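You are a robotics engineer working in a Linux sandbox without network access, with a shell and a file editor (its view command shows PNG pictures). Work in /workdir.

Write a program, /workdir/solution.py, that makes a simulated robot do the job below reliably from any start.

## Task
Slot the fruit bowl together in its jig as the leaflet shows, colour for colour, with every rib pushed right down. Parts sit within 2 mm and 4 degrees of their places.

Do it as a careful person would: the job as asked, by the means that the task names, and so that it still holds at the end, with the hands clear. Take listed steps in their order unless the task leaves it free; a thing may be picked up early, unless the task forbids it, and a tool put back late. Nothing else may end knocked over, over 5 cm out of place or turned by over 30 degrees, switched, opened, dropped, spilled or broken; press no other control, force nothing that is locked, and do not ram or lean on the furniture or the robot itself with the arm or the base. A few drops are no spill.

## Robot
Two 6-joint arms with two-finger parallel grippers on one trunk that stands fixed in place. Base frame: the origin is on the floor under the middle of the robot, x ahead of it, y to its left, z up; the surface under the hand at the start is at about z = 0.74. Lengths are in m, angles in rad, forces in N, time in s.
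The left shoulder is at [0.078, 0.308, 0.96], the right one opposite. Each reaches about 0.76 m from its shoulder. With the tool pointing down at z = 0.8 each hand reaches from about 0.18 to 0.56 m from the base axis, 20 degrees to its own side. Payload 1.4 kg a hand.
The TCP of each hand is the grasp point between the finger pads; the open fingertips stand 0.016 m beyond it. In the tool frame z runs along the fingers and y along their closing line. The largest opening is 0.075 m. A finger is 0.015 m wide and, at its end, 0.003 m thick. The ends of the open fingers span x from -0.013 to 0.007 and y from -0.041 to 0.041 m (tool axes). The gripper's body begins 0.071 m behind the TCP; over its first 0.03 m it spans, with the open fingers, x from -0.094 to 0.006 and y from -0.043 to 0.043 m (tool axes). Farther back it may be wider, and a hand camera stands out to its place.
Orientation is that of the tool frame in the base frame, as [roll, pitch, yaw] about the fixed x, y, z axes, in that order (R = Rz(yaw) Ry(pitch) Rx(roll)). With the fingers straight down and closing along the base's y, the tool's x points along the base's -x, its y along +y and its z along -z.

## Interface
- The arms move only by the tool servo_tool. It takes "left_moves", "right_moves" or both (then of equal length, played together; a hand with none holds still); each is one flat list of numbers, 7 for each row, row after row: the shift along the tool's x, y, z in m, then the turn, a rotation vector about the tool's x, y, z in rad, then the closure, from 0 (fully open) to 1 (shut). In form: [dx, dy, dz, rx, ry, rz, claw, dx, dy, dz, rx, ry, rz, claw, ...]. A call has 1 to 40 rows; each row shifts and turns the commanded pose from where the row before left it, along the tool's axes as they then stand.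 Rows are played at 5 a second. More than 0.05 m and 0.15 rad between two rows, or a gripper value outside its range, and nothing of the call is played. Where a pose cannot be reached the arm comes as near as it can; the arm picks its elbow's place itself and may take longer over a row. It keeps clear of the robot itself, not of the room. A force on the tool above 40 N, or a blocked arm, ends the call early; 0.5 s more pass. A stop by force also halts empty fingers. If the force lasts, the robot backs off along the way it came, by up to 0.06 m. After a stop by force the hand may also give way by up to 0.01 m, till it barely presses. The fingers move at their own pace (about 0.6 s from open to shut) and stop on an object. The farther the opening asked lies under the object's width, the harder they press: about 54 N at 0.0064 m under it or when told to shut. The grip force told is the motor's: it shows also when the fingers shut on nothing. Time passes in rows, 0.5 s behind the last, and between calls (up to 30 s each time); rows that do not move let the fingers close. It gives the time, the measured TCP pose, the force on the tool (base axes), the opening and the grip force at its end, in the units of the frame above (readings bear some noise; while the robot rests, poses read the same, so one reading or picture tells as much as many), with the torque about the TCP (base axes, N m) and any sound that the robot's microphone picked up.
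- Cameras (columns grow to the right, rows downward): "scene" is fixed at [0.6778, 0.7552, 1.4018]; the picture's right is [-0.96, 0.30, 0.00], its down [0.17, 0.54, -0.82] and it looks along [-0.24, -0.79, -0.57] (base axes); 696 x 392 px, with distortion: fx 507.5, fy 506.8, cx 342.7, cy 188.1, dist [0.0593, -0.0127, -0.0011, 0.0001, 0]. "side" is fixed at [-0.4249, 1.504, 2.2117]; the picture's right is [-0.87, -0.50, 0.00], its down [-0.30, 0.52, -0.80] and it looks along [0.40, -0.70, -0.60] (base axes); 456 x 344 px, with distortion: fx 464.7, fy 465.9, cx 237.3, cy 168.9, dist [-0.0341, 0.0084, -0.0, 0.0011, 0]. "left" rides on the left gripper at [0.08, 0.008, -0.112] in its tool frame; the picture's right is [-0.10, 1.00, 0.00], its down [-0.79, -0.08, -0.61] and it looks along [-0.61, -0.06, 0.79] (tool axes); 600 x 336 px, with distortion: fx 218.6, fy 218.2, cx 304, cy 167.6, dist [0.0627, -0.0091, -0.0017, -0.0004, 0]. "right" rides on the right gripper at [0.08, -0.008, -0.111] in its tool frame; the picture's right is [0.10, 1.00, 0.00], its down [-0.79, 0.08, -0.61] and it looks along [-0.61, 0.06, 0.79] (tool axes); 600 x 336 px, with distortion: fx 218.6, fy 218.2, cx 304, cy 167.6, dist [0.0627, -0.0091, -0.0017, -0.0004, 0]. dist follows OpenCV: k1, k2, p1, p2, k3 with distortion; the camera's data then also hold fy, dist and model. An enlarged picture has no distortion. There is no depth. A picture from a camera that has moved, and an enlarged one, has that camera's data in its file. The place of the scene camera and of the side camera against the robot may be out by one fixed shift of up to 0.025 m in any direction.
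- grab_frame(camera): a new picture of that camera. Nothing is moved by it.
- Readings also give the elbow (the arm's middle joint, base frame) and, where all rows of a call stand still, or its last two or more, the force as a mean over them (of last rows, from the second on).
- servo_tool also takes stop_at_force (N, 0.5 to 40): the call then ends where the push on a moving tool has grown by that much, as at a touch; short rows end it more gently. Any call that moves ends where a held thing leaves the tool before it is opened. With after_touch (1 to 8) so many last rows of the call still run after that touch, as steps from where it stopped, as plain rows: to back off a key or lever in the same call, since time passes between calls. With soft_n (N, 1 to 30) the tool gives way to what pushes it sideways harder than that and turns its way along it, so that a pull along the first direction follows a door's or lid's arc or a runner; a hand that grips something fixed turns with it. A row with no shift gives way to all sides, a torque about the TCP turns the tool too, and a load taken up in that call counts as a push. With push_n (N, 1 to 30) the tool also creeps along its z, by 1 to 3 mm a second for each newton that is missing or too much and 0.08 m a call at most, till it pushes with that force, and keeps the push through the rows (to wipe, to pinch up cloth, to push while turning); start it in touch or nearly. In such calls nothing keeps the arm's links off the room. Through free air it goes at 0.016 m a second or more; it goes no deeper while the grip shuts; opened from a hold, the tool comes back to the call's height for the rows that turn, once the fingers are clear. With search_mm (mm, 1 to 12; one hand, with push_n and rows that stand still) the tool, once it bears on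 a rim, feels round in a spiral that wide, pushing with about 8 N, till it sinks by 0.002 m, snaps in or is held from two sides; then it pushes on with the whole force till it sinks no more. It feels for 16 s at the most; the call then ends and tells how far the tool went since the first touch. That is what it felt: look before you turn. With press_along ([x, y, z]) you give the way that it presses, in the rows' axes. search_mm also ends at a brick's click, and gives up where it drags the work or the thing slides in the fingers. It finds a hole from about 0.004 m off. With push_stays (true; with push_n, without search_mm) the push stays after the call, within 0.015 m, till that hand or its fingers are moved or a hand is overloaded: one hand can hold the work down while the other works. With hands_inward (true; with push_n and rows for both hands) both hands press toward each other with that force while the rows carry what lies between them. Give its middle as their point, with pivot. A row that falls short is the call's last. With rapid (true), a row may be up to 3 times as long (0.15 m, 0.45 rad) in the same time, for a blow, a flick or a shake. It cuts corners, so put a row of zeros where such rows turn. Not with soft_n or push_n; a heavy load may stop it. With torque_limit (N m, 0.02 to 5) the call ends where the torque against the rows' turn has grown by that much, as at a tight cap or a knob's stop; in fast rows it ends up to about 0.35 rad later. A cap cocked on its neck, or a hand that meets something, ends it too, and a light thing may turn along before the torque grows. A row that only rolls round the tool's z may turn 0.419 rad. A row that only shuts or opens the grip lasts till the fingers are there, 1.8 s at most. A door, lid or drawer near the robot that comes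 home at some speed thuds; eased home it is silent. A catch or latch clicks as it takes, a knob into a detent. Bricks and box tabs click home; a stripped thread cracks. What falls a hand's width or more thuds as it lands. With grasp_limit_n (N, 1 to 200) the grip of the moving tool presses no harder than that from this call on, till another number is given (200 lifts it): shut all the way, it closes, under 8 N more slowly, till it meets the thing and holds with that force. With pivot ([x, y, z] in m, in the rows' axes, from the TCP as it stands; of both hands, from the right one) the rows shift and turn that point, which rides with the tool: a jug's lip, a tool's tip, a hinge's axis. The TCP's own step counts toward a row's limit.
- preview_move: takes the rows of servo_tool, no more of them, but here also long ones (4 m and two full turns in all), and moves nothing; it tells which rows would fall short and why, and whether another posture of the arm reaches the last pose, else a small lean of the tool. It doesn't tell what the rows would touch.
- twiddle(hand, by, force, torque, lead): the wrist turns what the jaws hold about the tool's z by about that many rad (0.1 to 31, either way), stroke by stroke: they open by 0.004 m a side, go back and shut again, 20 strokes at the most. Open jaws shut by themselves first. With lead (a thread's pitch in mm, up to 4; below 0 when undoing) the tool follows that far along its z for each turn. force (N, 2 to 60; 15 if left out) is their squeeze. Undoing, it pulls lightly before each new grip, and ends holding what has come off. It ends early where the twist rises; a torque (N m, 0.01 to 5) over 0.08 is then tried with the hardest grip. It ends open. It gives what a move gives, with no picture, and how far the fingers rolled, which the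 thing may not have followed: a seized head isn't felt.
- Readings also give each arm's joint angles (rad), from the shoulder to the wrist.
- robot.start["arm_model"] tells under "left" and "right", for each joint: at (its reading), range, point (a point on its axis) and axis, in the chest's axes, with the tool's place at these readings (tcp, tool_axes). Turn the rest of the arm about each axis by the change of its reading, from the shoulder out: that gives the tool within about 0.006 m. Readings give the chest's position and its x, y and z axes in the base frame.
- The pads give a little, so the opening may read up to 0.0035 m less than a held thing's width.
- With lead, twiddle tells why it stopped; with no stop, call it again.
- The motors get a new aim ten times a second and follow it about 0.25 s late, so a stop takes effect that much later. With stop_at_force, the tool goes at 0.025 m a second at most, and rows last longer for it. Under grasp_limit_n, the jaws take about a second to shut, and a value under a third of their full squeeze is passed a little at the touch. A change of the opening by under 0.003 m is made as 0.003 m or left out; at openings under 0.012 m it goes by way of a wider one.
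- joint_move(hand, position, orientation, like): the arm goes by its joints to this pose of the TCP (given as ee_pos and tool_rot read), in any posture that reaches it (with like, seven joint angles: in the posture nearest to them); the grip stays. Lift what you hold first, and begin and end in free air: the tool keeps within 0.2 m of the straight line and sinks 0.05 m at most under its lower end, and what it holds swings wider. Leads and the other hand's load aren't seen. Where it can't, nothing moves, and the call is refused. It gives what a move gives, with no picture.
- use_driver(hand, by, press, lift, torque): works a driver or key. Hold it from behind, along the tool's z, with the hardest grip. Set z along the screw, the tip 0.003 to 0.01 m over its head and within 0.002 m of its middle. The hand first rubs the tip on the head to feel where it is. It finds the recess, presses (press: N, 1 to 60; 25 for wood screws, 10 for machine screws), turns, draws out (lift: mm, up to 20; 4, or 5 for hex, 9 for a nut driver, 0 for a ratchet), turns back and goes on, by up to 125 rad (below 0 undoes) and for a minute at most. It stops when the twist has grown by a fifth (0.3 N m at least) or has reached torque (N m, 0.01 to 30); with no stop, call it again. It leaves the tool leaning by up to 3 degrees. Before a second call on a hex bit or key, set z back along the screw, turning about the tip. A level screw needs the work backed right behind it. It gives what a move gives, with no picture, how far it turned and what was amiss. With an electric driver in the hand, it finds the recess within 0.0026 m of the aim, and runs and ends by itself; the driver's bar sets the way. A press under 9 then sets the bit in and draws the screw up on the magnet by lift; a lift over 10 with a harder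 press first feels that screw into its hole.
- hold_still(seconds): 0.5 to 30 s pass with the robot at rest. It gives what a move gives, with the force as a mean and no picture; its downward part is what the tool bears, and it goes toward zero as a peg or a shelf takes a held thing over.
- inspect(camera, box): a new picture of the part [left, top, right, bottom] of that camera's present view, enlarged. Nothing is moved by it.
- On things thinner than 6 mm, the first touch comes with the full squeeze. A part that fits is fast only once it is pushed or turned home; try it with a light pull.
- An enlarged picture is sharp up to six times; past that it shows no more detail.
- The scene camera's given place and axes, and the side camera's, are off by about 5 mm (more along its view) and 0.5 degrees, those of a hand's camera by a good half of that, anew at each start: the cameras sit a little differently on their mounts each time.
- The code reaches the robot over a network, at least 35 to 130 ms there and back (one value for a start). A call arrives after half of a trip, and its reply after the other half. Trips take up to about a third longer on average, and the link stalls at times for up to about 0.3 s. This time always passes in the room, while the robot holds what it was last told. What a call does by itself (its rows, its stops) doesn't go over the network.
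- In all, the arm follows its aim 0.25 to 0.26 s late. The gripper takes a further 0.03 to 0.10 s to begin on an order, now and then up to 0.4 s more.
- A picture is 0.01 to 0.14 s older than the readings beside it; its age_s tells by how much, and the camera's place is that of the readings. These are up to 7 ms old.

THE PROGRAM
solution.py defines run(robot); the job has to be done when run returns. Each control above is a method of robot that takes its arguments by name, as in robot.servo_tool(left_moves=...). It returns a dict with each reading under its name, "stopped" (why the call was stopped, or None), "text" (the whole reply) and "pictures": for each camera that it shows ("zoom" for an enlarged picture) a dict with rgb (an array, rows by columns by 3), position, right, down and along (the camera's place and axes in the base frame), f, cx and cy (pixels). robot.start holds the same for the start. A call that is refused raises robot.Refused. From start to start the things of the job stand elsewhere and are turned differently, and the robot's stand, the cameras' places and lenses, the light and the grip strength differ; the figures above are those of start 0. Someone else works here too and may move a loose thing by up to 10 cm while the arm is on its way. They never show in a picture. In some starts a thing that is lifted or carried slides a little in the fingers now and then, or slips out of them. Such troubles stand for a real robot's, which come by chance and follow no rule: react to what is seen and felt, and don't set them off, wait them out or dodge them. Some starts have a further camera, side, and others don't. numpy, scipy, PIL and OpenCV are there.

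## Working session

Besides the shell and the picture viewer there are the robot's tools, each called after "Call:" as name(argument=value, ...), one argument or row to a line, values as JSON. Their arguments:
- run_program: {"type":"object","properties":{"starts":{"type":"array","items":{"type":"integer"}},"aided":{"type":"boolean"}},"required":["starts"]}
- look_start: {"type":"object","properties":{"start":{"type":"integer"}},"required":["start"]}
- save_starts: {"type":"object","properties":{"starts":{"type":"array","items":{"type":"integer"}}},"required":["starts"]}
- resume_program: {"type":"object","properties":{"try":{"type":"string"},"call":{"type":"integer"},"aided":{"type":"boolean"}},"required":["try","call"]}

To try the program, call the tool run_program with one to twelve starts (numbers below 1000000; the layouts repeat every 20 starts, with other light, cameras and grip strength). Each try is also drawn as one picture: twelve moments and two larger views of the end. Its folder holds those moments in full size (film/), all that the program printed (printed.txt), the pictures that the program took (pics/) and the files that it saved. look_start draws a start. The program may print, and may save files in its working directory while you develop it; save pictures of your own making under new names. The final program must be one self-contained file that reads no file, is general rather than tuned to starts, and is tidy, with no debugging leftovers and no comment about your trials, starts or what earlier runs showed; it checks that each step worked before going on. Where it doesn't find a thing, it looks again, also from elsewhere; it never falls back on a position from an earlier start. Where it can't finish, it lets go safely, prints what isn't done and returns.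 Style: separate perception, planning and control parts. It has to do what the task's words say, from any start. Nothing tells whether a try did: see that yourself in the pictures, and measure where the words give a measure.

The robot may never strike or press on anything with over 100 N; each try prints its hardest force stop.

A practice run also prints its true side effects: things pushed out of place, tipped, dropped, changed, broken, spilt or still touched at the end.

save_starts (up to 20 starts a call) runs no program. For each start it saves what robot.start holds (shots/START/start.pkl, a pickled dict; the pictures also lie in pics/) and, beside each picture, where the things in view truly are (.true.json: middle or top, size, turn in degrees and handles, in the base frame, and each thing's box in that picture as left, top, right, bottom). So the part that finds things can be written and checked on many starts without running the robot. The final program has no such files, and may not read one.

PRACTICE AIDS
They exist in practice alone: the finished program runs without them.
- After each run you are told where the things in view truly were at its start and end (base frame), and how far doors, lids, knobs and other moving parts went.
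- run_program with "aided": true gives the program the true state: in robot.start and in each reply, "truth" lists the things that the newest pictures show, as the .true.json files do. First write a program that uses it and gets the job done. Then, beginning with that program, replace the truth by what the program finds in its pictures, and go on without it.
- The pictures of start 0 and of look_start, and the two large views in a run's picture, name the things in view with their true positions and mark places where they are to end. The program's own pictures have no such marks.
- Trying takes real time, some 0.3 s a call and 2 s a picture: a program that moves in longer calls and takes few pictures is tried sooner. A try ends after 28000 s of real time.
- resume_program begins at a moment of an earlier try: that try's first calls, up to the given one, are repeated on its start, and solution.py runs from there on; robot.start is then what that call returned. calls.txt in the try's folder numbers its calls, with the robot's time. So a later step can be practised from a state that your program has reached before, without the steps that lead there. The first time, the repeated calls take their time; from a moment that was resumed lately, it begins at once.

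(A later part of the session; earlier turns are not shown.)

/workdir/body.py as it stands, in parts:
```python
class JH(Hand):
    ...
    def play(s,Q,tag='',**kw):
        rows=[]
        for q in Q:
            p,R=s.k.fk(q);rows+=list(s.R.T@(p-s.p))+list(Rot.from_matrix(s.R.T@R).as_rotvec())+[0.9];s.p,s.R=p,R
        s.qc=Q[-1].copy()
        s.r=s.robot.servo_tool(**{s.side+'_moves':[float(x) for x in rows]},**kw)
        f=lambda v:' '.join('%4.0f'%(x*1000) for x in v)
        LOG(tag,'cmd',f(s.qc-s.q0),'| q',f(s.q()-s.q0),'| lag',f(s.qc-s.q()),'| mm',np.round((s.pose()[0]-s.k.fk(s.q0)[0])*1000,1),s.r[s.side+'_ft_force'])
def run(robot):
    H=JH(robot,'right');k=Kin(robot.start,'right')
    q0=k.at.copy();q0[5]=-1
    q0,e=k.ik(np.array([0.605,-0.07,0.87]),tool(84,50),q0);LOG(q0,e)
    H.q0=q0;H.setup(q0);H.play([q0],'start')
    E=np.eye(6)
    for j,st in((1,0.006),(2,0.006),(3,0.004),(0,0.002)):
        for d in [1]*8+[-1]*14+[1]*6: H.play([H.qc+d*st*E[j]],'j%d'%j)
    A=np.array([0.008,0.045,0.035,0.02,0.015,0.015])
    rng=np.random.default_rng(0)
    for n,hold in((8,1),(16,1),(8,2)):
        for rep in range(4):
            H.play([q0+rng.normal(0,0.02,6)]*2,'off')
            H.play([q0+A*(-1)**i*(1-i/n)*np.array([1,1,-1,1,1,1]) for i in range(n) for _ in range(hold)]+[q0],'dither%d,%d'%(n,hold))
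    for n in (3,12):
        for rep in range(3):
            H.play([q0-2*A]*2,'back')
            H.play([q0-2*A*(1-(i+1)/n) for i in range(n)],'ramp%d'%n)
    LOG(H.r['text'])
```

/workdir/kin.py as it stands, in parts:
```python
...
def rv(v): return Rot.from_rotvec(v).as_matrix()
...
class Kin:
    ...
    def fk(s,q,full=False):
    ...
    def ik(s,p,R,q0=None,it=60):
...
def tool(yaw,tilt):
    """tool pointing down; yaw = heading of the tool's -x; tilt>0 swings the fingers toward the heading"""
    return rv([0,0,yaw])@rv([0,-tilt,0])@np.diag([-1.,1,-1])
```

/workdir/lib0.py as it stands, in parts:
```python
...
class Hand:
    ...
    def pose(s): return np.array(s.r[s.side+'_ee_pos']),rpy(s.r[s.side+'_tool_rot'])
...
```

```bash
cd /workdir && cut -c1-190 runs/007_start0/log.txt
```

```text
[ 0.2409  1.3385  0.2402  1.1775  0.766  -1.0593] 0.00047666708106393834
start cmd    0    0    0    0    0    0 | q    0  -48  104  -45    7    3 | lag   -0   48 -104   45   -7   -3 | mm [-2.1 -1.6 -2.8] [-3.6, -0.7, -0.5]
j1 cmd    0    6    0    0    0    0 | q    2  -50  116  -63    9    3 | lag   -2   56 -116   63   -9   -3 | mm [-1.  -0.2 -4.7] [0.4, -0.3, -0.2]
j1 cmd    0   12    0    0    0    0 | q    0  -57  181  -91    7    5 | lag   -0   69 -181   91   -7   -5 | mm [ -4.9  -2.5 -18.4] [7.2, 1.8, -1.1]
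j1 cmd    0   18    0    0    0    0 | q    2  -57  184  -98    7    3 | lag   -2   75 -184   98   -7   -3 | mm [ -4.3  -1.6 -19.7] [4.0, 1.0, -0.9]
j1 cmd    0   24    0    0    0    0 | q    0  -52  139  -80    7    3 | lag   -0   76 -139   80   -7   -3 | mm [-0.6 -1.  -9. ] [-4.1, 0.0, 1.7]
j1 cmd    0   30    0    0    0    0 | q    0  -48  142  -80    7    3 | lag   -0   78 -142   80   -7   -3 | mm [ -1.4  -1.2 -12.9] [-5.1, -2.0, 0.9]
j1 cmd    0   36    0    0    0    0 | q    0  -36  186  -96    7    3 | lag   -0   72 -186   96   -7   -3 | mm [ -7.   -2.5 -31.3] [6.5, 1.5, -1.0]
j1 cmd    0   42    0    0    0    0 | q   -2  -27  109  -66    7    3 | lag    2   69 -109   66   -7   -3 | mm [ -0.2  -1.7 -14.5] [-4.2, -1.0, 1.1]
j1 cmd    0   48    0    0    0    0 | q    0  -10  170  -87    7    3 | lag   -0   58 -170   87   -7   -3 | mm [ -9.5  -3.2 -42.4] [5.2, 1.2, -1.5]
j1 cmd    0   42    0    0    0    0 | q    2  -24  135  -75    7    3 | lag   -2   66 -135   75   -7   -3 | mm [ -3.8  -1.1 -23.8] [-2.5, -0.3, -0.2]
j1 cmd    0   36    0    0    0    0 | q    0  -13   69  -37    7    3 | lag   -0   49  -69   37   -7   -3 | mm [ -1.7  -1.3 -12.5] [-0.4, -0.7, 0.1]
j1 cmd    0   30    0    0    0    0 | q    2  -17  146  -71    7    3 | lag   -2   47 -146   71   -7   -3 | mm [ -7.6  -2.1 -31.8] [6.3, 0.4, -2.0]
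j1 cmd    0   24    0    0    0    0 | q    2  -24  107  -59    7    3 | lag   -2   48 -107   59   -7   -3 | mm [ -2.2  -1.2 -16.4] [-3.7, -0.2, 1.0]
j1 cmd    0   18    0    0    0    0 | q    0  -24   86  -49    5    1 | lag   -0   42  -86   49   -5   -1 | mm [ -0.8  -0.9 -10.5] [0.7, 0.1, 0.4]
j1 cmd    0   12    0    0    0    0 | q    0  -27   95  -51    7    3 | lag   -0   39  -95   51   -7   -3 | mm [ -1.5  -1.3 -11.7] [2.0, -0.1, -0.4]
j1 cmd    0    6    0    0    0    0 | q    2  -32  113  -61    7    3 | lag   -2   38 -113   61   -7   -3 | mm [ -2.2  -1.2 -13.2] [0.5, 0.3, -0.9]
j1 cmd    0    0    0    0    0    0 | q    0  -53  140  -78    7    3 | lag   -0   53 -140   78   -7   -3 | mm [-0.7 -1.4 -9.1] [3.9, 0.5, -1.1]
j1 cmd    0   -6    0    0    0    0 | q    0  -64  120  -66    7    3 | lag   -0   58 -120   66   -7   -3 | mm [ 1.1 -0.6  3. ] [-2.4, 0.3, 0.2]
j1 cmd    0  -12    0    0    0    0 | q    0  -55   69  -37    5   -2 | lag   -0   43  -69   37   -5    2 | mm [ 2.4 -0.3 12.2] [0.2, -0.6, 0.7]
j1 cmd    0  -18    0    0    0    0 | q    0  -53   64  -35    5   -2 | lag   -0   35  -64   35   -5    2 | mm [ 2.4  0.1 12.3] [-0.6, 0.2, -0.1]
j1 cmd    0  -24    0    0    0    0 | q    0  -36   38  -19    5   -2 | lag   -0   12  -38   19   -5    2 | mm [ 1.9 -0.4  9.5] [0.6, 0.6, -1.2]
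j1 cmd    0  -30    0    0    0    0 | q    0  -59   90  -44    5   -2 | lag   -0   29  -90   44   -5    2 | mm [ 0.9 -0.3  7.7] [-0.2, -0.2, 0.0]
j1 cmd    0  -36    0    0    0    0 | q    0  -53   64  -33    5   -2 | lag   -0   17  -64   33   -5    2 | mm [ 2.1 -0.3 11.6] [1.3, 0.2, 0.1]
j1 cmd    0  -30    0    0    0    0 | q    0  -69  116  -61    5    0 | lag   -0   39 -116   61   -5   -0 | mm [ 0.9 -0.7  6.2] [3.6, 0.8, 0.1]
j1 cmd    0  -24    0    0    0    0 | q    2  -78   99  -52    5    0 | lag   -2   54  -99   52   -5   -0 | mm [ 2.2  0.9 16.1] [0.8, -0.2, -0.5]
j1 cmd    0  -18    0    0    0    0 | q    0  -76  116  -61    4    0 | lag   -0   58 -116   61   -4   -0 | mm [ 1.5 -0.6 10.7] [-4.1, -0.9, 0.2]
j1 cmd    0  -12    0    0    0    0 | q    2  -76  116  -61    5    0 | lag   -2   64 -116   61   -5   -0 | mm [ 1.8  0.1 11.1] [-1.2, -0.7, 0.4]
j1 cmd    0   -6    0    0    0    0 | q    2  -36   53  -23    5   -2 | lag   -2   30  -53   23   -5    2 | mm [ 0.  -0.2  5.5] [-0.4, -1.0, 0.6]
j1 cmd    0    0    0    0    0    0 | q    0  -53   88  -44    4    0 | lag   -0   53  -88   44   -4   -0 | mm [ 0.5 -0.4  5.6] [2.2, 0.0, -0.6]
j2 cmd    0    0    6    0    0    0 | q    0  -53   95  -49    4    0 | lag   -0   53  -89   49   -4   -0 | mm [ 0.7 -1.   3.7] [1.1, 0.1, 0.5]
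j2 cmd    0    0   12    0    0    0 | q    2  -36   62  -26    4    0 | lag   -2   36  -50   26   -4   -0 | mm [-0.5 -0.2  2.8] [0.0, -0.6, 0.3]
j2 cmd    0    0   18    0    0    0 | q    0  -36   69  -28    4   -2 | lag   -0   36  -51   28   -4    2 | mm [-1.3 -0.6  0.7] [-0.7, -0.3, 0.0]
j2 cmd    0    0   24    0    0    0 | q    2  -34   69  -24    4    0 | lag   -2   34  -45   24   -4   -0 | mm [-2.1 -0.7 -0.5] [-0.7, 0.4, 0.0]
j2 cmd    0    0   30    0    0    0 | q    2  -43   85  -33    4    0 | lag   -2   43  -55   33   -4   -0 | mm [-2.1 -0.7 -0.4] [0.3, 0.0, 0.7]
j2 cmd    0    0   36    0    0    0 | q    0  -32   74  -23    4    0 | lag   -0   32  -38   23   -4   -0 | mm [-3.5 -1.7 -3.3] [-1.3, -0.4, 0.2]
j2 cmd    0    0   42    0    0    0 | q    0  -38  125  -40    4    0 | lag   -0   38  -83   40   -4   -0 | mm [ -7.8  -2.4 -14.7] [-4.4, -0.4, 1.0]
j2 cmd    0    0   48    0    0    0 | q    0  -39  114  -35    4    0 | lag   -0   39  -66   35   -4   -0 | mm [ -6.9  -2.  -11. ] [-2.1, 0.3, -0.2]
j2 cmd    0    0   42    0    0    0 | q    0  -31   93  -23    4    0 | lag   -0   31  -51   23   -4   -0 | mm [-6.2 -2.6 -9.7] [-1.7, -0.4, 0.8]
j2 cmd    0    0   36    0    0    0 | q    0  -15   55   -9    4   -2 | lag   -0   15  -19    9   -4    2 | mm [-4.6 -1.8 -7.7] [1.2, -0.3, -1.3]
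j2 cmd    0    0   30    0    0    0 | q    2  -19   67  -12    4    0 | lag   -2   19  -37   12   -4   -0 | mm [-5.8 -1.5 -9.8] [-1.0, -1.1, 0.0]
j2 cmd    0    0   24    0    0    0 | q    0  -29   93  -31    4    0 | lag   -0   29  -69   31   -4   -0 | mm [ -5.3  -1.7 -11. ] [0.1, -0.8, -0.5]
j2 cmd    0    0   18    0    0    0 | q    0  -31  100  -40    4    0 | lag   -0   31  -82   40   -4   -0 | mm [ -4.1  -2.3 -12. ] [4.2, 0.7, -0.9]
j2 cmd    0    0   12    0    0    0 | q    2  -36  120  -51    4    0 | lag   -2   36 -108   51   -4   -0 | mm [ -5.   -1.3 -13.8] [-3.7, -1.2, -0.4]
j2 cmd    0    0    6    0    0    0 | q    0  -41  127  -59    4    0 | lag   -0   41 -121   59   -4   -0 | mm [ -3.4  -1.6 -12.1] [4.6, 1.5, -1.8]
j2 cmd    0    0    0    0    0    0 | q    0  -45  114  -57    4    0 | lag   -0   45 -114   57   -4   -0 | mm [-1.3 -1.2 -6.1] [-1.6, -0.8, -1.3]
j2 cmd    0    0   -6    0    0    0 | q    0  -46  111  -56    4    0 | lag   -0   46 -117   56   -4   -0 | mm [-1.3 -0.9 -5.1] [-1.2, 0.0, -1.5]
j2 cmd    0    0  -12    0    0    0 | q    0  -55  139  -75    4    0 | lag   -0   55 -151   75   -4   -0 | mm [-1.  -1.3 -7.3] [4.1, 0.6, -1.3]
j2 cmd    0    0  -18    0    0    0 | q    2  -59  146  -78    4    0 | lag   -2   59 -164   78   -4   -0 | mm [-1.6 -0.5 -7.3] [-3.3, -0.4, -1.0]
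j2 cmd    0    0  -24    0    0    0 | q    0  -83  195 -101    4    0 | lag   -0   83 -219  101   -4   -0 | mm [-2.7 -1.5 -7.7] [5.6, 0.8, -1.0]
j2 cmd    0    0  -30    0    0    0 | q    0 -101  153  -96    4    0 | lag   -0  101 -183   96   -4   -0 | mm [ 4.5  0.4 14.7] [-5.1, -1.5, 0.0]
j2 cmd    0    0  -36    0    0    0 | q    0  -81  123  -84    5    0 | lag   -0   81 -159   84   -5   -0 | mm [ 5.4  0.4 12.6] [1.3, 0.3, -0.1]
j2 cmd    0    0  -30    0    0    0 | q    0  -80  146  -92    5    0 | lag   -0   80 -176   92   -5   -0 | mm [3.4 0.4 5.8] [4.1, 1.6, 0.1]
j2 cmd    0    0  -24    0    0    0 | q    0  -81  167  -98    4    0 | lag   -0   81 -191   98   -4   -0 | mm [ 1.2 -1.1 -0.5] [5.9, 1.4, -1.2]
j2 cmd    0    0  -18    0    0    0 | q    0  -80  125  -71    4    0 | lag   -0   80 -143   71   -4   -0 | mm [ 2.4  0.2 10.4] [1.8, 0.1, -0.5]
j2 cmd    0    0  -12    0    0    0 | q    0  -87  147  -82    4    0 | lag   -0   87 -159   82   -4   -0 | mm [1.4 0.3 7.8] [-4.0, -0.6, 0.3]
j2 cmd    0    0   -6    0    0    0 | q    0  -76  168  -91    4    1 | lag   -0   76 -174   91   -4   -1 | mm [-1.  -1.  -3.9] [4.2, 0.7, 0.8]
j2 cmd    0    0    0    0    0    0 | q    0  -80  177  -91    4    0 | lag   -0   80 -177   91   -4   -0 | mm [-1.9 -1.8 -4.6] [-0.3, 0.1, -0.2]
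j3 cmd    0    0    0    4    0    0 | q    2  -90  168  -84    4    1 | lag   -2   90 -168   88   -4   -1 | mm [-1.3 -0.5  3.9] [-5.6, -1.3, 0.6]
j3 cmd    0    0    0    8    0    0 | q    0  -81  174  -82    4    1 | lag   -0   81 -174   90   -4   -1 | mm [-3.3 -1.5 -2.9] [2.3, 0.6, 0.3]
j3 cmd    0    0    0   12    0    0 | q   -2  -87  153  -66    4    0 | lag    2   87 -153   78   -4   -0 | mm [-2.3 -2.3  5.8] [-6.1, -1.0, -0.7]
j3 cmd    0    0    0   16    0    0 | q    0  -71  158  -63    4    0 | lag   -0   71 -158   79   -4   -0 | mm [-5.6 -2.  -4.9] [3.3, 0.8, -1.0]
j3 cmd    0    0    0   20    0    0 | q    0  -85  182  -70    4    1 | lag   -0   85 -182   90   -4   -1 | mm [-6.6 -2.6 -4.3] [-3.8, 0.1, -1.0]
j3 cmd    0    0    0   24    0    0 | q    0  -92  181  -66    4    0 | lag   -0   92 -181   90   -4   -0 | mm [-6.7 -2.4  0.2] [-7.1, -1.1, 0.3]
j3 cmd    0    0    0   28    0    0 | q    0  -85  179  -61    4    0 | lag   -0   85 -179   89   -4   -0 | mm [-7.8 -2.7 -3.5] [3.5, 1.3, 1.0]
j3 cmd    0    0    0   32    0    0 | q    2  -92  174  -54    4    0 | lag   -2   92 -174   86   -4   -0 | mm [-7.9 -2.   1.6] [-0.2, -0.3, -0.1]
j3 cmd    0    0    0   28    0    0 | q   -2  -64  151  -45    4    0 | lag    2   64 -151   73   -4   -0 | mm [-8.2 -3.5 -7.3] [4.5, 0.9, -0.5]
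j3 cmd    0    0    0   24    0    0 | q    0  -67  161  -49    4    0 | lag   -0   67 -161   73   -4   -0 | mm [-9.2 -3.4 -9.2] [0.3, -0.6, -0.3]
j3 cmd    0    0    0   20    0    0 | q    0  -67  161  -56    4    0 | lag   -0   67 -161   76   -4   -0 | mm [-7.9 -3.  -8.9] [-2.8, -1.6, 0.7]
j3 cmd    0    0    0   16    0    0 | q    0  -64  139  -54    4    0 | lag   -0   64 -139   70   -4   -0 | mm [-4.3 -2.3 -3.1] [3.9, 0.2, -1.0]
j3 cmd    0    0    0   12    0    0 | q    0  -62  151  -61    4    0 | lag   -0   62 -151   73   -4   -0 | mm [-5.2 -2.  -8. ] [6.2, 0.7, -1.0]
j3 cmd    0    0    0    8    0    0 | q    0  -69  144  -63    4    0 | lag   -0   69 -144   71   -4   -0 | mm [-3.4 -1.4 -1.9] [-1.9, -0.3, -0.9]
j3 cmd    0    0    0    4    0    0 | q    0  -64  153  -73    4    0 | lag   -0   64 -153   77   -4   -0 | mm [-2.9 -1.3 -6.6] [5.5, 0.6, -1.6]
j3 cmd    0    0    0    0    0    0 | q    0  -73  130  -68    4    0 | lag   -0   73 -130   68   -4   -0 | mm [ 0.3 -0.6  4.6] [-3.9, -1.4, 1.1]
j3 cmd    0    0    0   -4    0    0 | q    0  -64  153  -78    4    0 | lag   -0   64 -153   74   -4   -0 | mm [-1.9 -1.6 -6. ] [3.2, 0.6, 0.1]
j3 cmd    0    0    0   -8    0    0 | q    0  -69  116  -70    4    0 | lag   -0   69 -116   62   -4   -0 | mm [ 2.6 -0.2  7.8] [-3.2, -0.5, 1.0]
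j3 cmd    0    0    0  -12    0    0 | q    2  -69  165  -96    4    0 | lag   -2   69 -165   84   -4   -0 | mm [-0.3  0.2 -7. ] [-1.1, 0.6, -0.2]
j3 cmd    0    0    0  -16    0    0 | q    0  -74  134  -84    4    0 | lag   -0   74 -134   68   -4   -0 | mm [3.3 0.2 6.2] [-3.6, -1.3, -0.3]
j3 cmd    0    0    0  -20    0    0 | q    0  -71  130  -84    4    0 | lag   -0   71 -130   64   -4   -0 | mm [3.5 0.3 4.7] [0.5, 0.1, 0.2]
j3 cmd    0    0    0  -24    0    0 | q    0  -66  156  -96    4    0 | lag   -0   66 -156   72   -4   -0 | mm [ 1.2 -0.3 -5.7] [2.8, -0.5, 0.0]
j3 cmd    0    0    0  -20    0    0 | q    2  -80  191 -115    4    1 | lag   -2   80 -191   95   -4   -1 | mm [ 0.1  0.  -7.4] [6.6, 0.7, -0.9]
j3 cmd    0    0    0  -16    0    0 | q    2  -83  202 -119    4    0 | lag   -2   83 -202  103   -4   -0 | mm [-0.5 -0.5 -8.9] [0.1, 0.6, -0.8]
j3 cmd    0    0    0  -12    0    0 | q   -2  -88  160  -94    4    0 | lag    2   88 -160   82   -4   -0 | mm [ 2.5 -0.9  5.8] [-1.2, -0.3, -1.0]
j3 cmd    0    0    0   -8    0    0 | q    0  -76  177  -98    4    0 | lag   -0   76 -177   90   -4   -0 | mm [-1.  -0.9 -5.9] [5.6, 1.5, -0.1]
j3 cmd    0    0    0   -4    0    0 | q    0  -88  210 -110    4    1 | lag   -0   88 -210  106   -4   -1 | mm [-3.2 -1.4 -9.1] [4.7, 1.0, -0.5]
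j3 cmd    0    0    0    0    0    0 | q    0  -97  174  -89    4    0 | lag   -0   97 -174   89   -4   -0 | mm [-0.5 -0.6  6.1] [-6.1, -1.2, -0.1]
j0 cmd    2    0    0    0    0    0 | q    2  -92  154  -84    4    1 | lag   -0   92 -154   84   -4   -1 | mm [0.8 0.4 9. ] [0.5, 0.2, 0.6]
j0 cmd    4    0    0    0    0    0 | q    3  -87  165  -87    4    1 | lag    1   87 -165   87   -4   -1 | mm [-0.7  1.1  3.2] [6.2, 1.4, 0.5]
j0 cmd    6    0    0    0    0    0 | q    3  -85  193  -96    4    1 | lag    3   85 -193   96   -4   -1 | mm [-4.2  0.6 -6.3] [3.0, -0.4, 0.3]
j0 cmd    8    0    0    0    0    0 | q    3  -88  158  -77    4   -2 | lag    5   88 -158   77   -4    2 | mm [-1.6  1.1  6.2] [-6.4, -0.5, -0.6]
j0 cmd   10    0    0    0    0    0 | q    5  -87  146  -73    4    0 | lag    5   87 -146   73   -4   -0 | mm [-1.   2.2  7.7] [-0.8, -0.5, 0.8]
j0 cmd   12    0    0    0    0    0 | q    7  -85  142  -71    4    0 | lag    5   85 -142   71   -4   -0 | mm [-1.6  3.1  7.8] [-0.5, -0.8, 0.2]
j0 cmd   14    0    0    0    0    0 | q    9  -81  153  -73    4    0 | lag    5   81 -153   73   -4   -0 | mm [-3.4  3.8  2.8] [1.2, 0.8, 0.8]
j0 cmd   16    0    0    0    0    0 | q   10  -76  134  -63    2   -2 | lag    6   76 -134   63   -2    2 | mm [-3.3  5.3  5.7] [-5.2, -0.3, -0.2]
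j0 cmd   14    0    0    0    0    0 | q   10  -64  100  -49    4   -2 | lag    4   64 -100   49   -4    2 | mm [-1.7  5.7  8.6] [-1.7, -1.3, 0.0]
j0 cmd   12    0    0    0    0    0 | q   10  -60   95  -45    4   -2 | lag    2   60  -95   45   -4    2 | mm [-2.   5.   7.2] [-2.3, -0.9, 1.1]
j0 cmd   10    0    0    0    0    0 | q    9  -53   83  -37    4   -2 | lag    1   53  -83   37   -4    2 | mm [-2.3  4.3  6.5] [-3.0, -0.1, 1.0]
j0 cmd    8    0    0    0    0    0 | q    7  -57  107  -51    4   -2 | lag    1   57 -107   51   -4    2 | mm [-2.7  3.4  2.1] [0.5, 0.8, 0.3]
j0 cmd    6    0    0    0    0    0 | q    7  -57  114  -51    4   -2 | lag   -1   57 -114   51   -4    2 | mm [-3.5  2.4 -0.9] [2.3, 0.6, -0.8]
j0 cmd    4    0    0    0    0    0 | q    5  -53  139  -59    4   -4 | lag   -1   53 -139   59   -4    4 | mm [-6.2  1.5 -9.4] [3.2, 0.2, -0.4]
j0 cmd    2    0    0    0    0    0 | q    5  -57   97  -47    2   -4 | lag   -3   57  -97   47   -2    4 | mm [-1.2  2.1  5.2] [-3.9, -0.3, 0.8]
j0 cmd    0    0    0    0    0    0 | q    5  -64  175  -82    4    0 | lag   -5   64 -175   82   -4   -0 | mm [ -6.3   0.6 -13.3] [5.9, 1.6, 0.2]
j0 cmd   -2    0    0    0    0    0 | q    2  -87  195 -101    4   -2 | lag   -4   87 -195  101   -4    2 | mm [-2.7 -0.7 -5.7] [-4.9, -0.8, -0.4]
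j0 cmd   -4    0    0    0    0    0 | q    0  -83  188  -98    4   -2 | lag   -4   83 -188   98   -4    2 | mm [-2.  -1.2 -5.2] [3.5, 0.8, 0.5]
j0 cmd   -6    0    0    0    0    0 | q   -4  -92  168  -87    4   -2 | lag   -2   92 -168   87   -4    2 | mm [ 0.2 -2.4  4.7] [-4.2, -0.7, -0.3]
j0 cmd   -8    0    0    0    0    0 | q   -5  -85  149  -77    4   -4 | lag   -3   85 -149   77   -4    4 | mm [ 1.5 -3.5  6.1] [-3.9, 0.7, -0.2]
j0 cmd  -10    0    0    0    0    0 | q   -5  -81  147  -78    4    0 | lag   -5   81 -147   78   -4   -0 | mm [ 1.7 -3.8  4.5] [-5.9, -1.4, -0.2]
j0 cmd  -12    0    0    0    0    0 | q   -9  -73  121  -61    4    0 | lag   -3   73 -121   61   -4   -0 | mm [ 2.4 -5.   7.4] [-1.9, 0.0, 0.4]
j0 cmd  -10    0    0    0    0    0 | q   -7  -71  118  -61    4    0 | lag   -3   71 -118   61   -4   -0 | mm [ 2.4 -4.6  7.6] [0.9, 0.7, 0.3]
j0 cmd   -8    0    0    0    0    0 | q   -7  -66  137  -64    4    0 | lag   -1   66 -137   64   -4   -0 | mm [-0.4 -4.8 -1.3] [1.7, 0.5, 0.7]
j0 cmd   -6    0    0    0    0    0 | q   -5  -64  163  -77    4    1 | lag   -1   64 -163   77   -4   -1 | mm [-2.9 -4.4 -9.6] [5.2, 0.3, -0.7]
j0 cmd   -4    0    0    0    0    0 | q   -5  -71  181  -87    4    1 | lag    1   71 -181   87   -4   -1 | mm [ -3.2  -4.2 -10.7] [6.2, 0.9, -1.1]
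j0 cmd   -2    0    0    0    0    0 | q   -4  -74  144  -73    4   -2 | lag    2   74 -144   73   -4    2 | mm [ 0.  -3.   1.2] [3.9, 1.0, 0.2]
j0 cmd    0    0    0    0    0    0 | q   -2  -69  174  -84    4    0 | lag    2   69 -174   84   -4   -0 | mm [-3.5 -2.8 -9.9] [3.8, 1.0, -0.3]
off cmd    3   -3   13    2  -11    7 | q   -2  -67  151  -66   -5    3 | lag    4   65 -138   68   -6    4 | mm [-4.3 -1.5 -4.2] [2.6, -0.2, -0.6]
dither8,1 cmd    0    0    0    0    0    0 | q    0  -73  170  -84    4    1 | lag   -0   73 -170   84   -4   -1 | mm [-2.9 -1.3 -6.5] [-1.3, 0.3, 1.1]
off cmd   26   19  -14  -25  -12    1 | q   23  -62  149 -108   -2    1 | lag    3   81 -163   82  -10   -1 | mm [-1.  13.3 -3.7] [-1.1, -0.5, 0.6]
dither8,1 cmd    0    0    0    0    0    0 | q    2  -50  111  -54   -0   -4 | lag   -2   50 -111   54    0    4 | mm [-1.8  0.2 -2.7] [4.2, 1.4, -1.2]
off cmd  -47   -4  -25  -15  -11   -6 | q  -47  -83  144  -99   -2   -4 | lag    0   79 -169   84   -9   -3 | mm [ 14.8 -24.7   8.3] [4.1, 0.5, -1.0]
dither8,1 cmd    0    0    0    0    0    0 | q   -2  -73  181  -91    4   -2 | lag    2   73 -181   91   -4    2 | mm [-3.1 -2.1 -9.3] [2.3, -1.2, 0.0]
off cmd    8   21   -3   27  -13    7 | q    3  -66  175  -66   -5    0 | lag    5   87 -177   93   -8    7 | mm [ -9.6   0.1 -13. ] [5.7, 1.3, -0.2]
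dither8,1 cmd    0    0    0    0    0    0 | q    0  -64   95  -44    2   -4 | lag   -0   64  -95   44   -2    4 | mm [ 0.6 -0.6  9.5] [-3.2, -1.0, 0.8]
off cmd   18    2  -15  -18   -9    4 | q   10  -38   38  -31   -3   -4 | lag    8   40  -53   12   -6    8 | mm [ 1.6  7.1 12.1] [-0.4, -0.1, -0.7]
dither16,1 cmd    0    0    0    0    0    0 | q    0  -55  121  -56   -0   -6 | lag   -0   55 -121   56    0    6 | mm [-2.3 -1.1 -3. ] [2.3, 1.1, 0.7]
off cmd  -20   -4   -3   11    4    7 | q  -18  -60   99  -38    2    0 | lag   -2   56 -102   48    2    7 | mm [  2.1 -10.2   5.6] [-1.6, -0.9, 0.1]
dither16,1 cmd    0    0    0    0    0    0 | q    0  -53   85  -37    4   -2 | lag   -0   53  -85   37   -4    2 | mm [-0.4 -0.9  6.4] [-1.6, -1.2, 0.8]
off cmd  -13   -3   16   30  -25   30 | q   -7  -59  113  -28  -14   24 | lag   -6   57  -97   57  -11    6 | mm [-6.8 -3.3  1.7] [0.1, 0.4, 0.7]
dither16,1 cmd    0    0    0    0    0    0 | q    0  -52   93  -44    2   -2 | lag   -0   52  -93   44   -2    2 | mm [-0.5 -0.7  2.6] [-1.6, 0.5, 0.3]
off cmd   27   16    5   -6   29   39 | q   21  -45  120  -57   21   26 | lag    6   61 -114   50    8   13 | mm [-7.6  8.2 -9.6] [0.8, -0.1, 0.1]
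dither16,1 cmd    0    0    0    0    0    0 | q   -2  -52   95  -44    4   -2 | lag    2   52  -95   44   -4    2 | mm [-0.2 -1.7  2.2] [-2.2, -0.3, 0.6]
off cmd   36   26    7  -24   -0   13 | q   31   -1   29  -23    2    1 | lag    5   28  -22   -2   -2   12 | mm [-6.8 16.5 -7. ] [0.7, 0.1, 0.2]
dither8,2 cmd    0    0    0    0    0    0 | q    0  -48  111  -45    2   -2 | lag   -0   48 -111   45   -2    2 | mm [-3.1 -1.4 -4.2] [-5.6, -2.3, 1.2]
off cmd  -26    8    9   14  -24  -13 | q  -23  -52  120  -40  -10   -9 | lag   -3   60 -111   53  -14   -5 | mm [ -0.8 -13.   -4.1] [-0.6, 0.6, 0.0]
dither8,2 cmd    0    0    0    0    0    0 | q    0  -50  135  -68    4    0 | lag   -0   50 -135   68   -4   -0 | mm [-2.6 -1.7 -9.6] [3.9, 0.2, -1.1]
off cmd   -9  -23   35  -10    7   -5 | q   -7  -36   55  -12    2   -7 | lag   -2   13  -20    2    5    1 | mm [-0.3 -5.2  4.2] [-2.2, -1.1, 0.6]
dither8,2 cmd    0    0    0    0    0    0 | q   -4  -57  118  -56    2   -4 | lag    4   57 -118   56   -2    4 | mm [-0.6 -2.7 -0.7] [2.1, 0.9, -0.2]
off cmd   32   26   13  -44    1   14 | q   30  -45  153 -113    2   10 | lag    2   72 -140   68   -1    3 | mm [ -4.   16.3 -14.7] [-1.5, -0.6, 0.2]
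dither8,2 cmd    0    0    0    0    0    0 | q    0  -31   57  -23    4   -2 | lag   -0   31  -57   23   -4    2 | mm [-0.6 -1.3  1. ] [-1.4, -0.5, 0.6]
```

```bash
cd /workdir && cat > r2.py <<'E'
import pickle,numpy as np
from kin import *
np.set_printoptions(precision=3,suppress=True,linewidth=200)
st=pickle.load(open('shots/0/start.pkl','rb'))
k=Kin(st,'right');print(k.rng)
p,R,J,P=k.fk(k.at,True)
print('joints in tool frame',(P-p)@R, 'axes', J[3:].T@R)
d=np.radians
Rj=rv([0,0,d(-6)])
def top(a,off): return 30+42*((abs(a)/140)**3+(abs(off)/124)**3)**(2.2/3)
for dy in (0,-0.1):
  for lean in (0,2):
    print('dy',dy,'lean',lean)
    for v in (17,-17,-51,-85,-112):
        row=[]
        for tilt in (0,20,30,40,45,50,55,60,70):
            o=[]
            for h in (0,25):
                Rl=rv([0,-d(lean),0])
                loc=Rl@np.array([0,v,top(v,85)-10])/1000+[0.085,0,h/1000]
                p=np.array([0.532,-0.045+dy,0.749])+Rj@loc
                q0=k.at.copy();q0[5]=-1
                q,e=k.ik(p,Rj@Rl@tool(d(90),d(tilt)),q0,150)
                o.append('%.2f'%q[2] if e<1e-4 else '-%3.0f'%(e*1000))
            row.append('%d:%s'%(tilt,'/'.join(o)))
        print('  v',v,' '.join(row))
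E
python3 r2.py
```

```text
[[-2.583  3.019]
 [-1.536  2.059]
 [ 0.035  3.054]
 [-1.536  1.536]
 [ 0.035  3.107]
 [-2.059  2.059]]
joints in tool frame [[ 0.171  0.198  0.104]
 [ 0.156  0.184  0.063]
 [ 0.141  0.166 -0.2  ]
 [-0.043 -0.001 -0.24 ]
 [-0.073 -0.026 -0.166]
 [-0.044 -0.    -0.131]] axes [[ 0.001 -0.015 -1.   ]
 [-0.669  0.743 -0.012]
 [-0.669  0.743 -0.012]
 [-0.669  0.743 -0.012]
 [ 0.743  0.669 -0.   ]
 [ 0.    -0.     1.   ]]
dy 0 lean 0
  v 17 0:-101/-103 20:- 60/- 63 30:- 41/- 44 40:- 23/- 27 45:- 15/- 18 50:-  6/-  8 55:0.43/0.33 60:0.65/0.63 70:0.90/0.90
  v -17 0:- 84/- 84 20:- 47/- 50 30:- 30/- 33 40:- 14/- 17 45:-  5/-  8 50:0.43/0.24 55:0.63/0.59 60:0.76/0.74 70:0.95/0.95
  v -51 0:- 68/- 67 20:- 35/- 38 30:- 20/- 23 40:-  4/-  8 45:0.41/-  1 50:0.60/0.54 55:0.72/0.68 60:0.81/0.78 70:0.96/0.96
  v -85 0:- 54/- 54 20:- 25/- 27 30:- 11/- 15 40:0.36/-  2 45:0.56/0.46 50:0.66/0.61 55:0.74/0.70 60:0.81/0.78 70:0.92/0.92
  v -112 0:- 41/- 51 20:- 17/- 26 30:-  7/- 14 40:0.47/-  1 45:0.59/0.49 50:0.67/0.60 55:0.73/0.68 60:0.78/0.74 70:0.85/0.84
dy 0 lean 2
  v 17 0:- 93/- 96 20:- 52/- 56 30:- 33/- 37 40:- 15/- 19 45:-  7/- 10 50:0.40/-  1 55:0.63/0.59 60:0.77/0.75 70:0.96/0.97
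  v -17 0:- 76/- 79 20:- 39/- 42 30:- 21/- 25 40:-  4/-  8 45:0.45/0.29 50:0.64/0.59 55:0.76/0.73 60:0.86/0.84 70:1.01/1.02
  v -51 0:- 61/- 63 20:- 27/- 30 30:- 10/- 15 40:0.49/0.34 45:0.65/0.58 50:0.75/0.71 55:0.83/0.81 60:0.90/0.89 70:1.03/1.03
  v -85 0:- 47/- 47 20:- 17/- 21 30:-  1/-  5 40:0.64/0.56 45:0.73/0.68 50:0.81/0.76 55:0.86/0.83 60:0.91/0.89 70:1.00/1.00
  v -112 0:- 36/- 42 20:-  9/- 15 30:0.45/-  1 40:0.69/0.61 45:0.76/0.70 50:0.81/0.76 55:0.86/0.82 60:0.89/0.86 70:0.95/0.93
dy -0.1 lean 0
  v 17 0:- 63/- 62 20:- 34/- 39 30:- 21/- 22 40:-  9/- 12 45:-  3/-  5 50:0.40/-  1 55:0.55/0.49 60:0.65/0.61 70:0.79/0.79
  v -17 0:- 51/- 54 20:- 24/- 31 30:- 13/- 20 40:-  3/-  7 45:-  0/-  2 50:0.46/0.33 55:0.55/0.49 60:0.60/0.57 70:0.68/0.67
  v -51 0:- 41/- 45 20:- 21/- 23 30:-  9/- 15 40:-  2/-  5 45:0.30/-  2 50:0.42/-  0 55:0.46/0.36 60:0.48/0.41 70:0.41/0.38
  v -85 0:- 32/- 30 20:- 15/- 17 30:-  6/- 13 40:-  2/-  6 45:-  1/-  4 50:-  1/-  4 55:-  2/-  4 60:-  3/-  4 70:-  9/- 10
  v -112 0:- 23/- 26 20:- 14/- 15 30:-  7/- 13 40:-  5/- 11 45:-  5/- 10 50:-  6/- 11 55:-  8/- 13 60:- 12/- 13 70:- 41/- 21
dy -0.1 lean 2
  v 17 0:- 56/- 58 20:- 26/- 29 30:- 13/- 16 40:0.30/-  2 45:0.53/0.44 50:0.64/0.59 55:0.72/0.68 60:0.78/0.75 70:0.88/0.88
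  v -17 0:- 43/- 47 20:- 17/- 20 30:-  3/-  8 40:0.51/0.40 45:0.61/0.54 50:0.67/0.62 55:0.71/0.68 60:0.75/0.72 70:0.80/0.79
  v -51 0:- 31/- 37 20:-  8/- 15 30:0.34/-  2 40:0.57/0.48 45:0.62/0.55 50:0.65/0.60 55:0.67/0.62 60:0.67/0.64 70:0.62/0.61
  v -85 0:- 25/- 26 20:-  2/-  7 30:0.46/-  1 40:0.56/0.45 45:0.58/0.49 50:0.58/0.50 55:0.56/0.48 60:0.50/0.43 70:-  2/-  3
  v -112 0:- 18/- 18 20:-  1/-  6 30:0.45/-  2 40:0.49/0.24 45:0.48/-  0 50:0.44/-  1 55:0.30/-  2 60:-  2/-  4 70:- 31/- 15
```

```bash
cd /workdir && python3 - <<'E'
import re
s=open('body.py').read()
s=s.replace("np.array([0.605,-0.07,0.87]),tool(84,50)","np.array([0.598,-0.065,0.87]),tool(84,55)")
s=s.replace("H.play([q0-2*A]*2,'back')","H.play([q0-A,q0-2*A,q0-2*A],'back')").replace("A=np.array([0.008,0.045,0.035,0.02,0.015,0.015])","A=np.array([0.008,0.035,0.03,0.02,0.015,0.015])").replace("for j,st in((1,0.006),(2,0.006),(3,0.004),(0,0.002)):","for j,st in((1,0.006),(2,0.006),(3,0.004),(4,0.003)):")
s=s.replace("H.play([q0+rng.normal(0,0.02,6)]*2,'off')","H.play([q0+rng.normal(0,0.012,6)]*2,'off')")
s=s.replace("'| mm',np.round((s.pose()[0]-s.k.fk(s.q0)[0])*1000,1),s.r[s.side+'_ft_force'])","'| mm',np.round((s.pose()[0]-s.k.fk(s.q0)[0])*1000,1))")
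open('body.py','w').write(s)
import pickle,numpy as np
from kin import *
st=pickle.load(open('shots/0/start.pkl','rb'));k=Kin(st,'right');q0=k.at.copy();q0[5]=-1
print(k.ik(np.array([0.598,-0.065,0.87]),tool(np.radians(84),np.radians(55)),q0))
E
(cat lib0.py; sed -n '5,35p' kin.py; cat body.py) > solution.py
```

```text
(array([ 0.23226071,  1.11765158,  0.72279853,  0.85985602,  0.68708774,
       -1.02260753]), np.float64(4.921588232376331e-06))
```

Call:
run_program(
  starts=[0],
)

```text
start 0: the program ran to its end; ended at 161 s after 150 calls; force stops 0; side effects: none; picture: runs/008_start0/film.png
truly, at the start (base frame, m): long maple rib middle [0.558, 0.203, 0.785], turned -6.0 degrees; long padauk rib middle [0.568, 0.298, 0.785], turned -6.0 degrees; long walnut rib middle [0.551, 0.139, 0.785], turned -6.0 degrees; long walnut rib middle [0.561, 0.235, 0.785], turned -6.0 degrees; long padauk rib middle [0.555, 0.171, 0.785], turned -6.0 degrees; long maple rib middle [0.565, 0.267, 0.785], turned -6.0 degrees; short maple rib middle [0.499, -0.356, 0.785], turned -6.0 degrees; short oak rib middle [0.509, -0.26, 0.784], turned -6.0 degrees; short padauk rib middle [0.493, -0.42, 0.784], turned -6.0 degrees; short walnut rib middle [0.506, -0.292, 0.784], turned -6.0 degrees; short padauk rib middle [0.513, -0.229, 0.784], turned -6.0 degrees; short oak rib middle [0.496, -0.388, 0.784], turned -6.0 degrees; short maple rib middle [0.503, -0.324, 0.785], turned -6.0 degrees
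truly, at the end (base frame, m): long maple rib middle [0.558, 0.203, 0.785], turned -6.0 degrees; long padauk rib middle [0.568, 0.298, 0.785], turned -6.0 degrees; long walnut rib middle [0.551, 0.139, 0.785], turned -6.0 degrees; long walnut rib middle [0.561, 0.235, 0.785], turned -6.0 degrees; long padauk rib middle [0.555, 0.171, 0.785], turned -6.0 degrees; long maple rib middle [0.565, 0.267, 0.785], turned -6.0 degrees; short maple rib middle [0.499, -0.356, 0.785], turned -6.0 degrees; short oak rib middle [0.509, -0.26, 0.784], turned -6.0 degrees; short padauk rib middle [0.493, -0.42, 0.784], turned -6.0 degrees; short walnut rib middle [0.506, -0.292, 0.784], turned -6.0 degrees; short padauk rib middle [0.513, -0.229, 0.784], turned -6.0 degrees; short oak rib middle [0.496, -0.388, 0.784], turned -6.0 degrees; short maple rib middle [0.503, -0.324, 0.785], turned -6.0 degrees; bowl leaflet middle [0.78, -0.167, 0.873], turned -97.0 degrees
```

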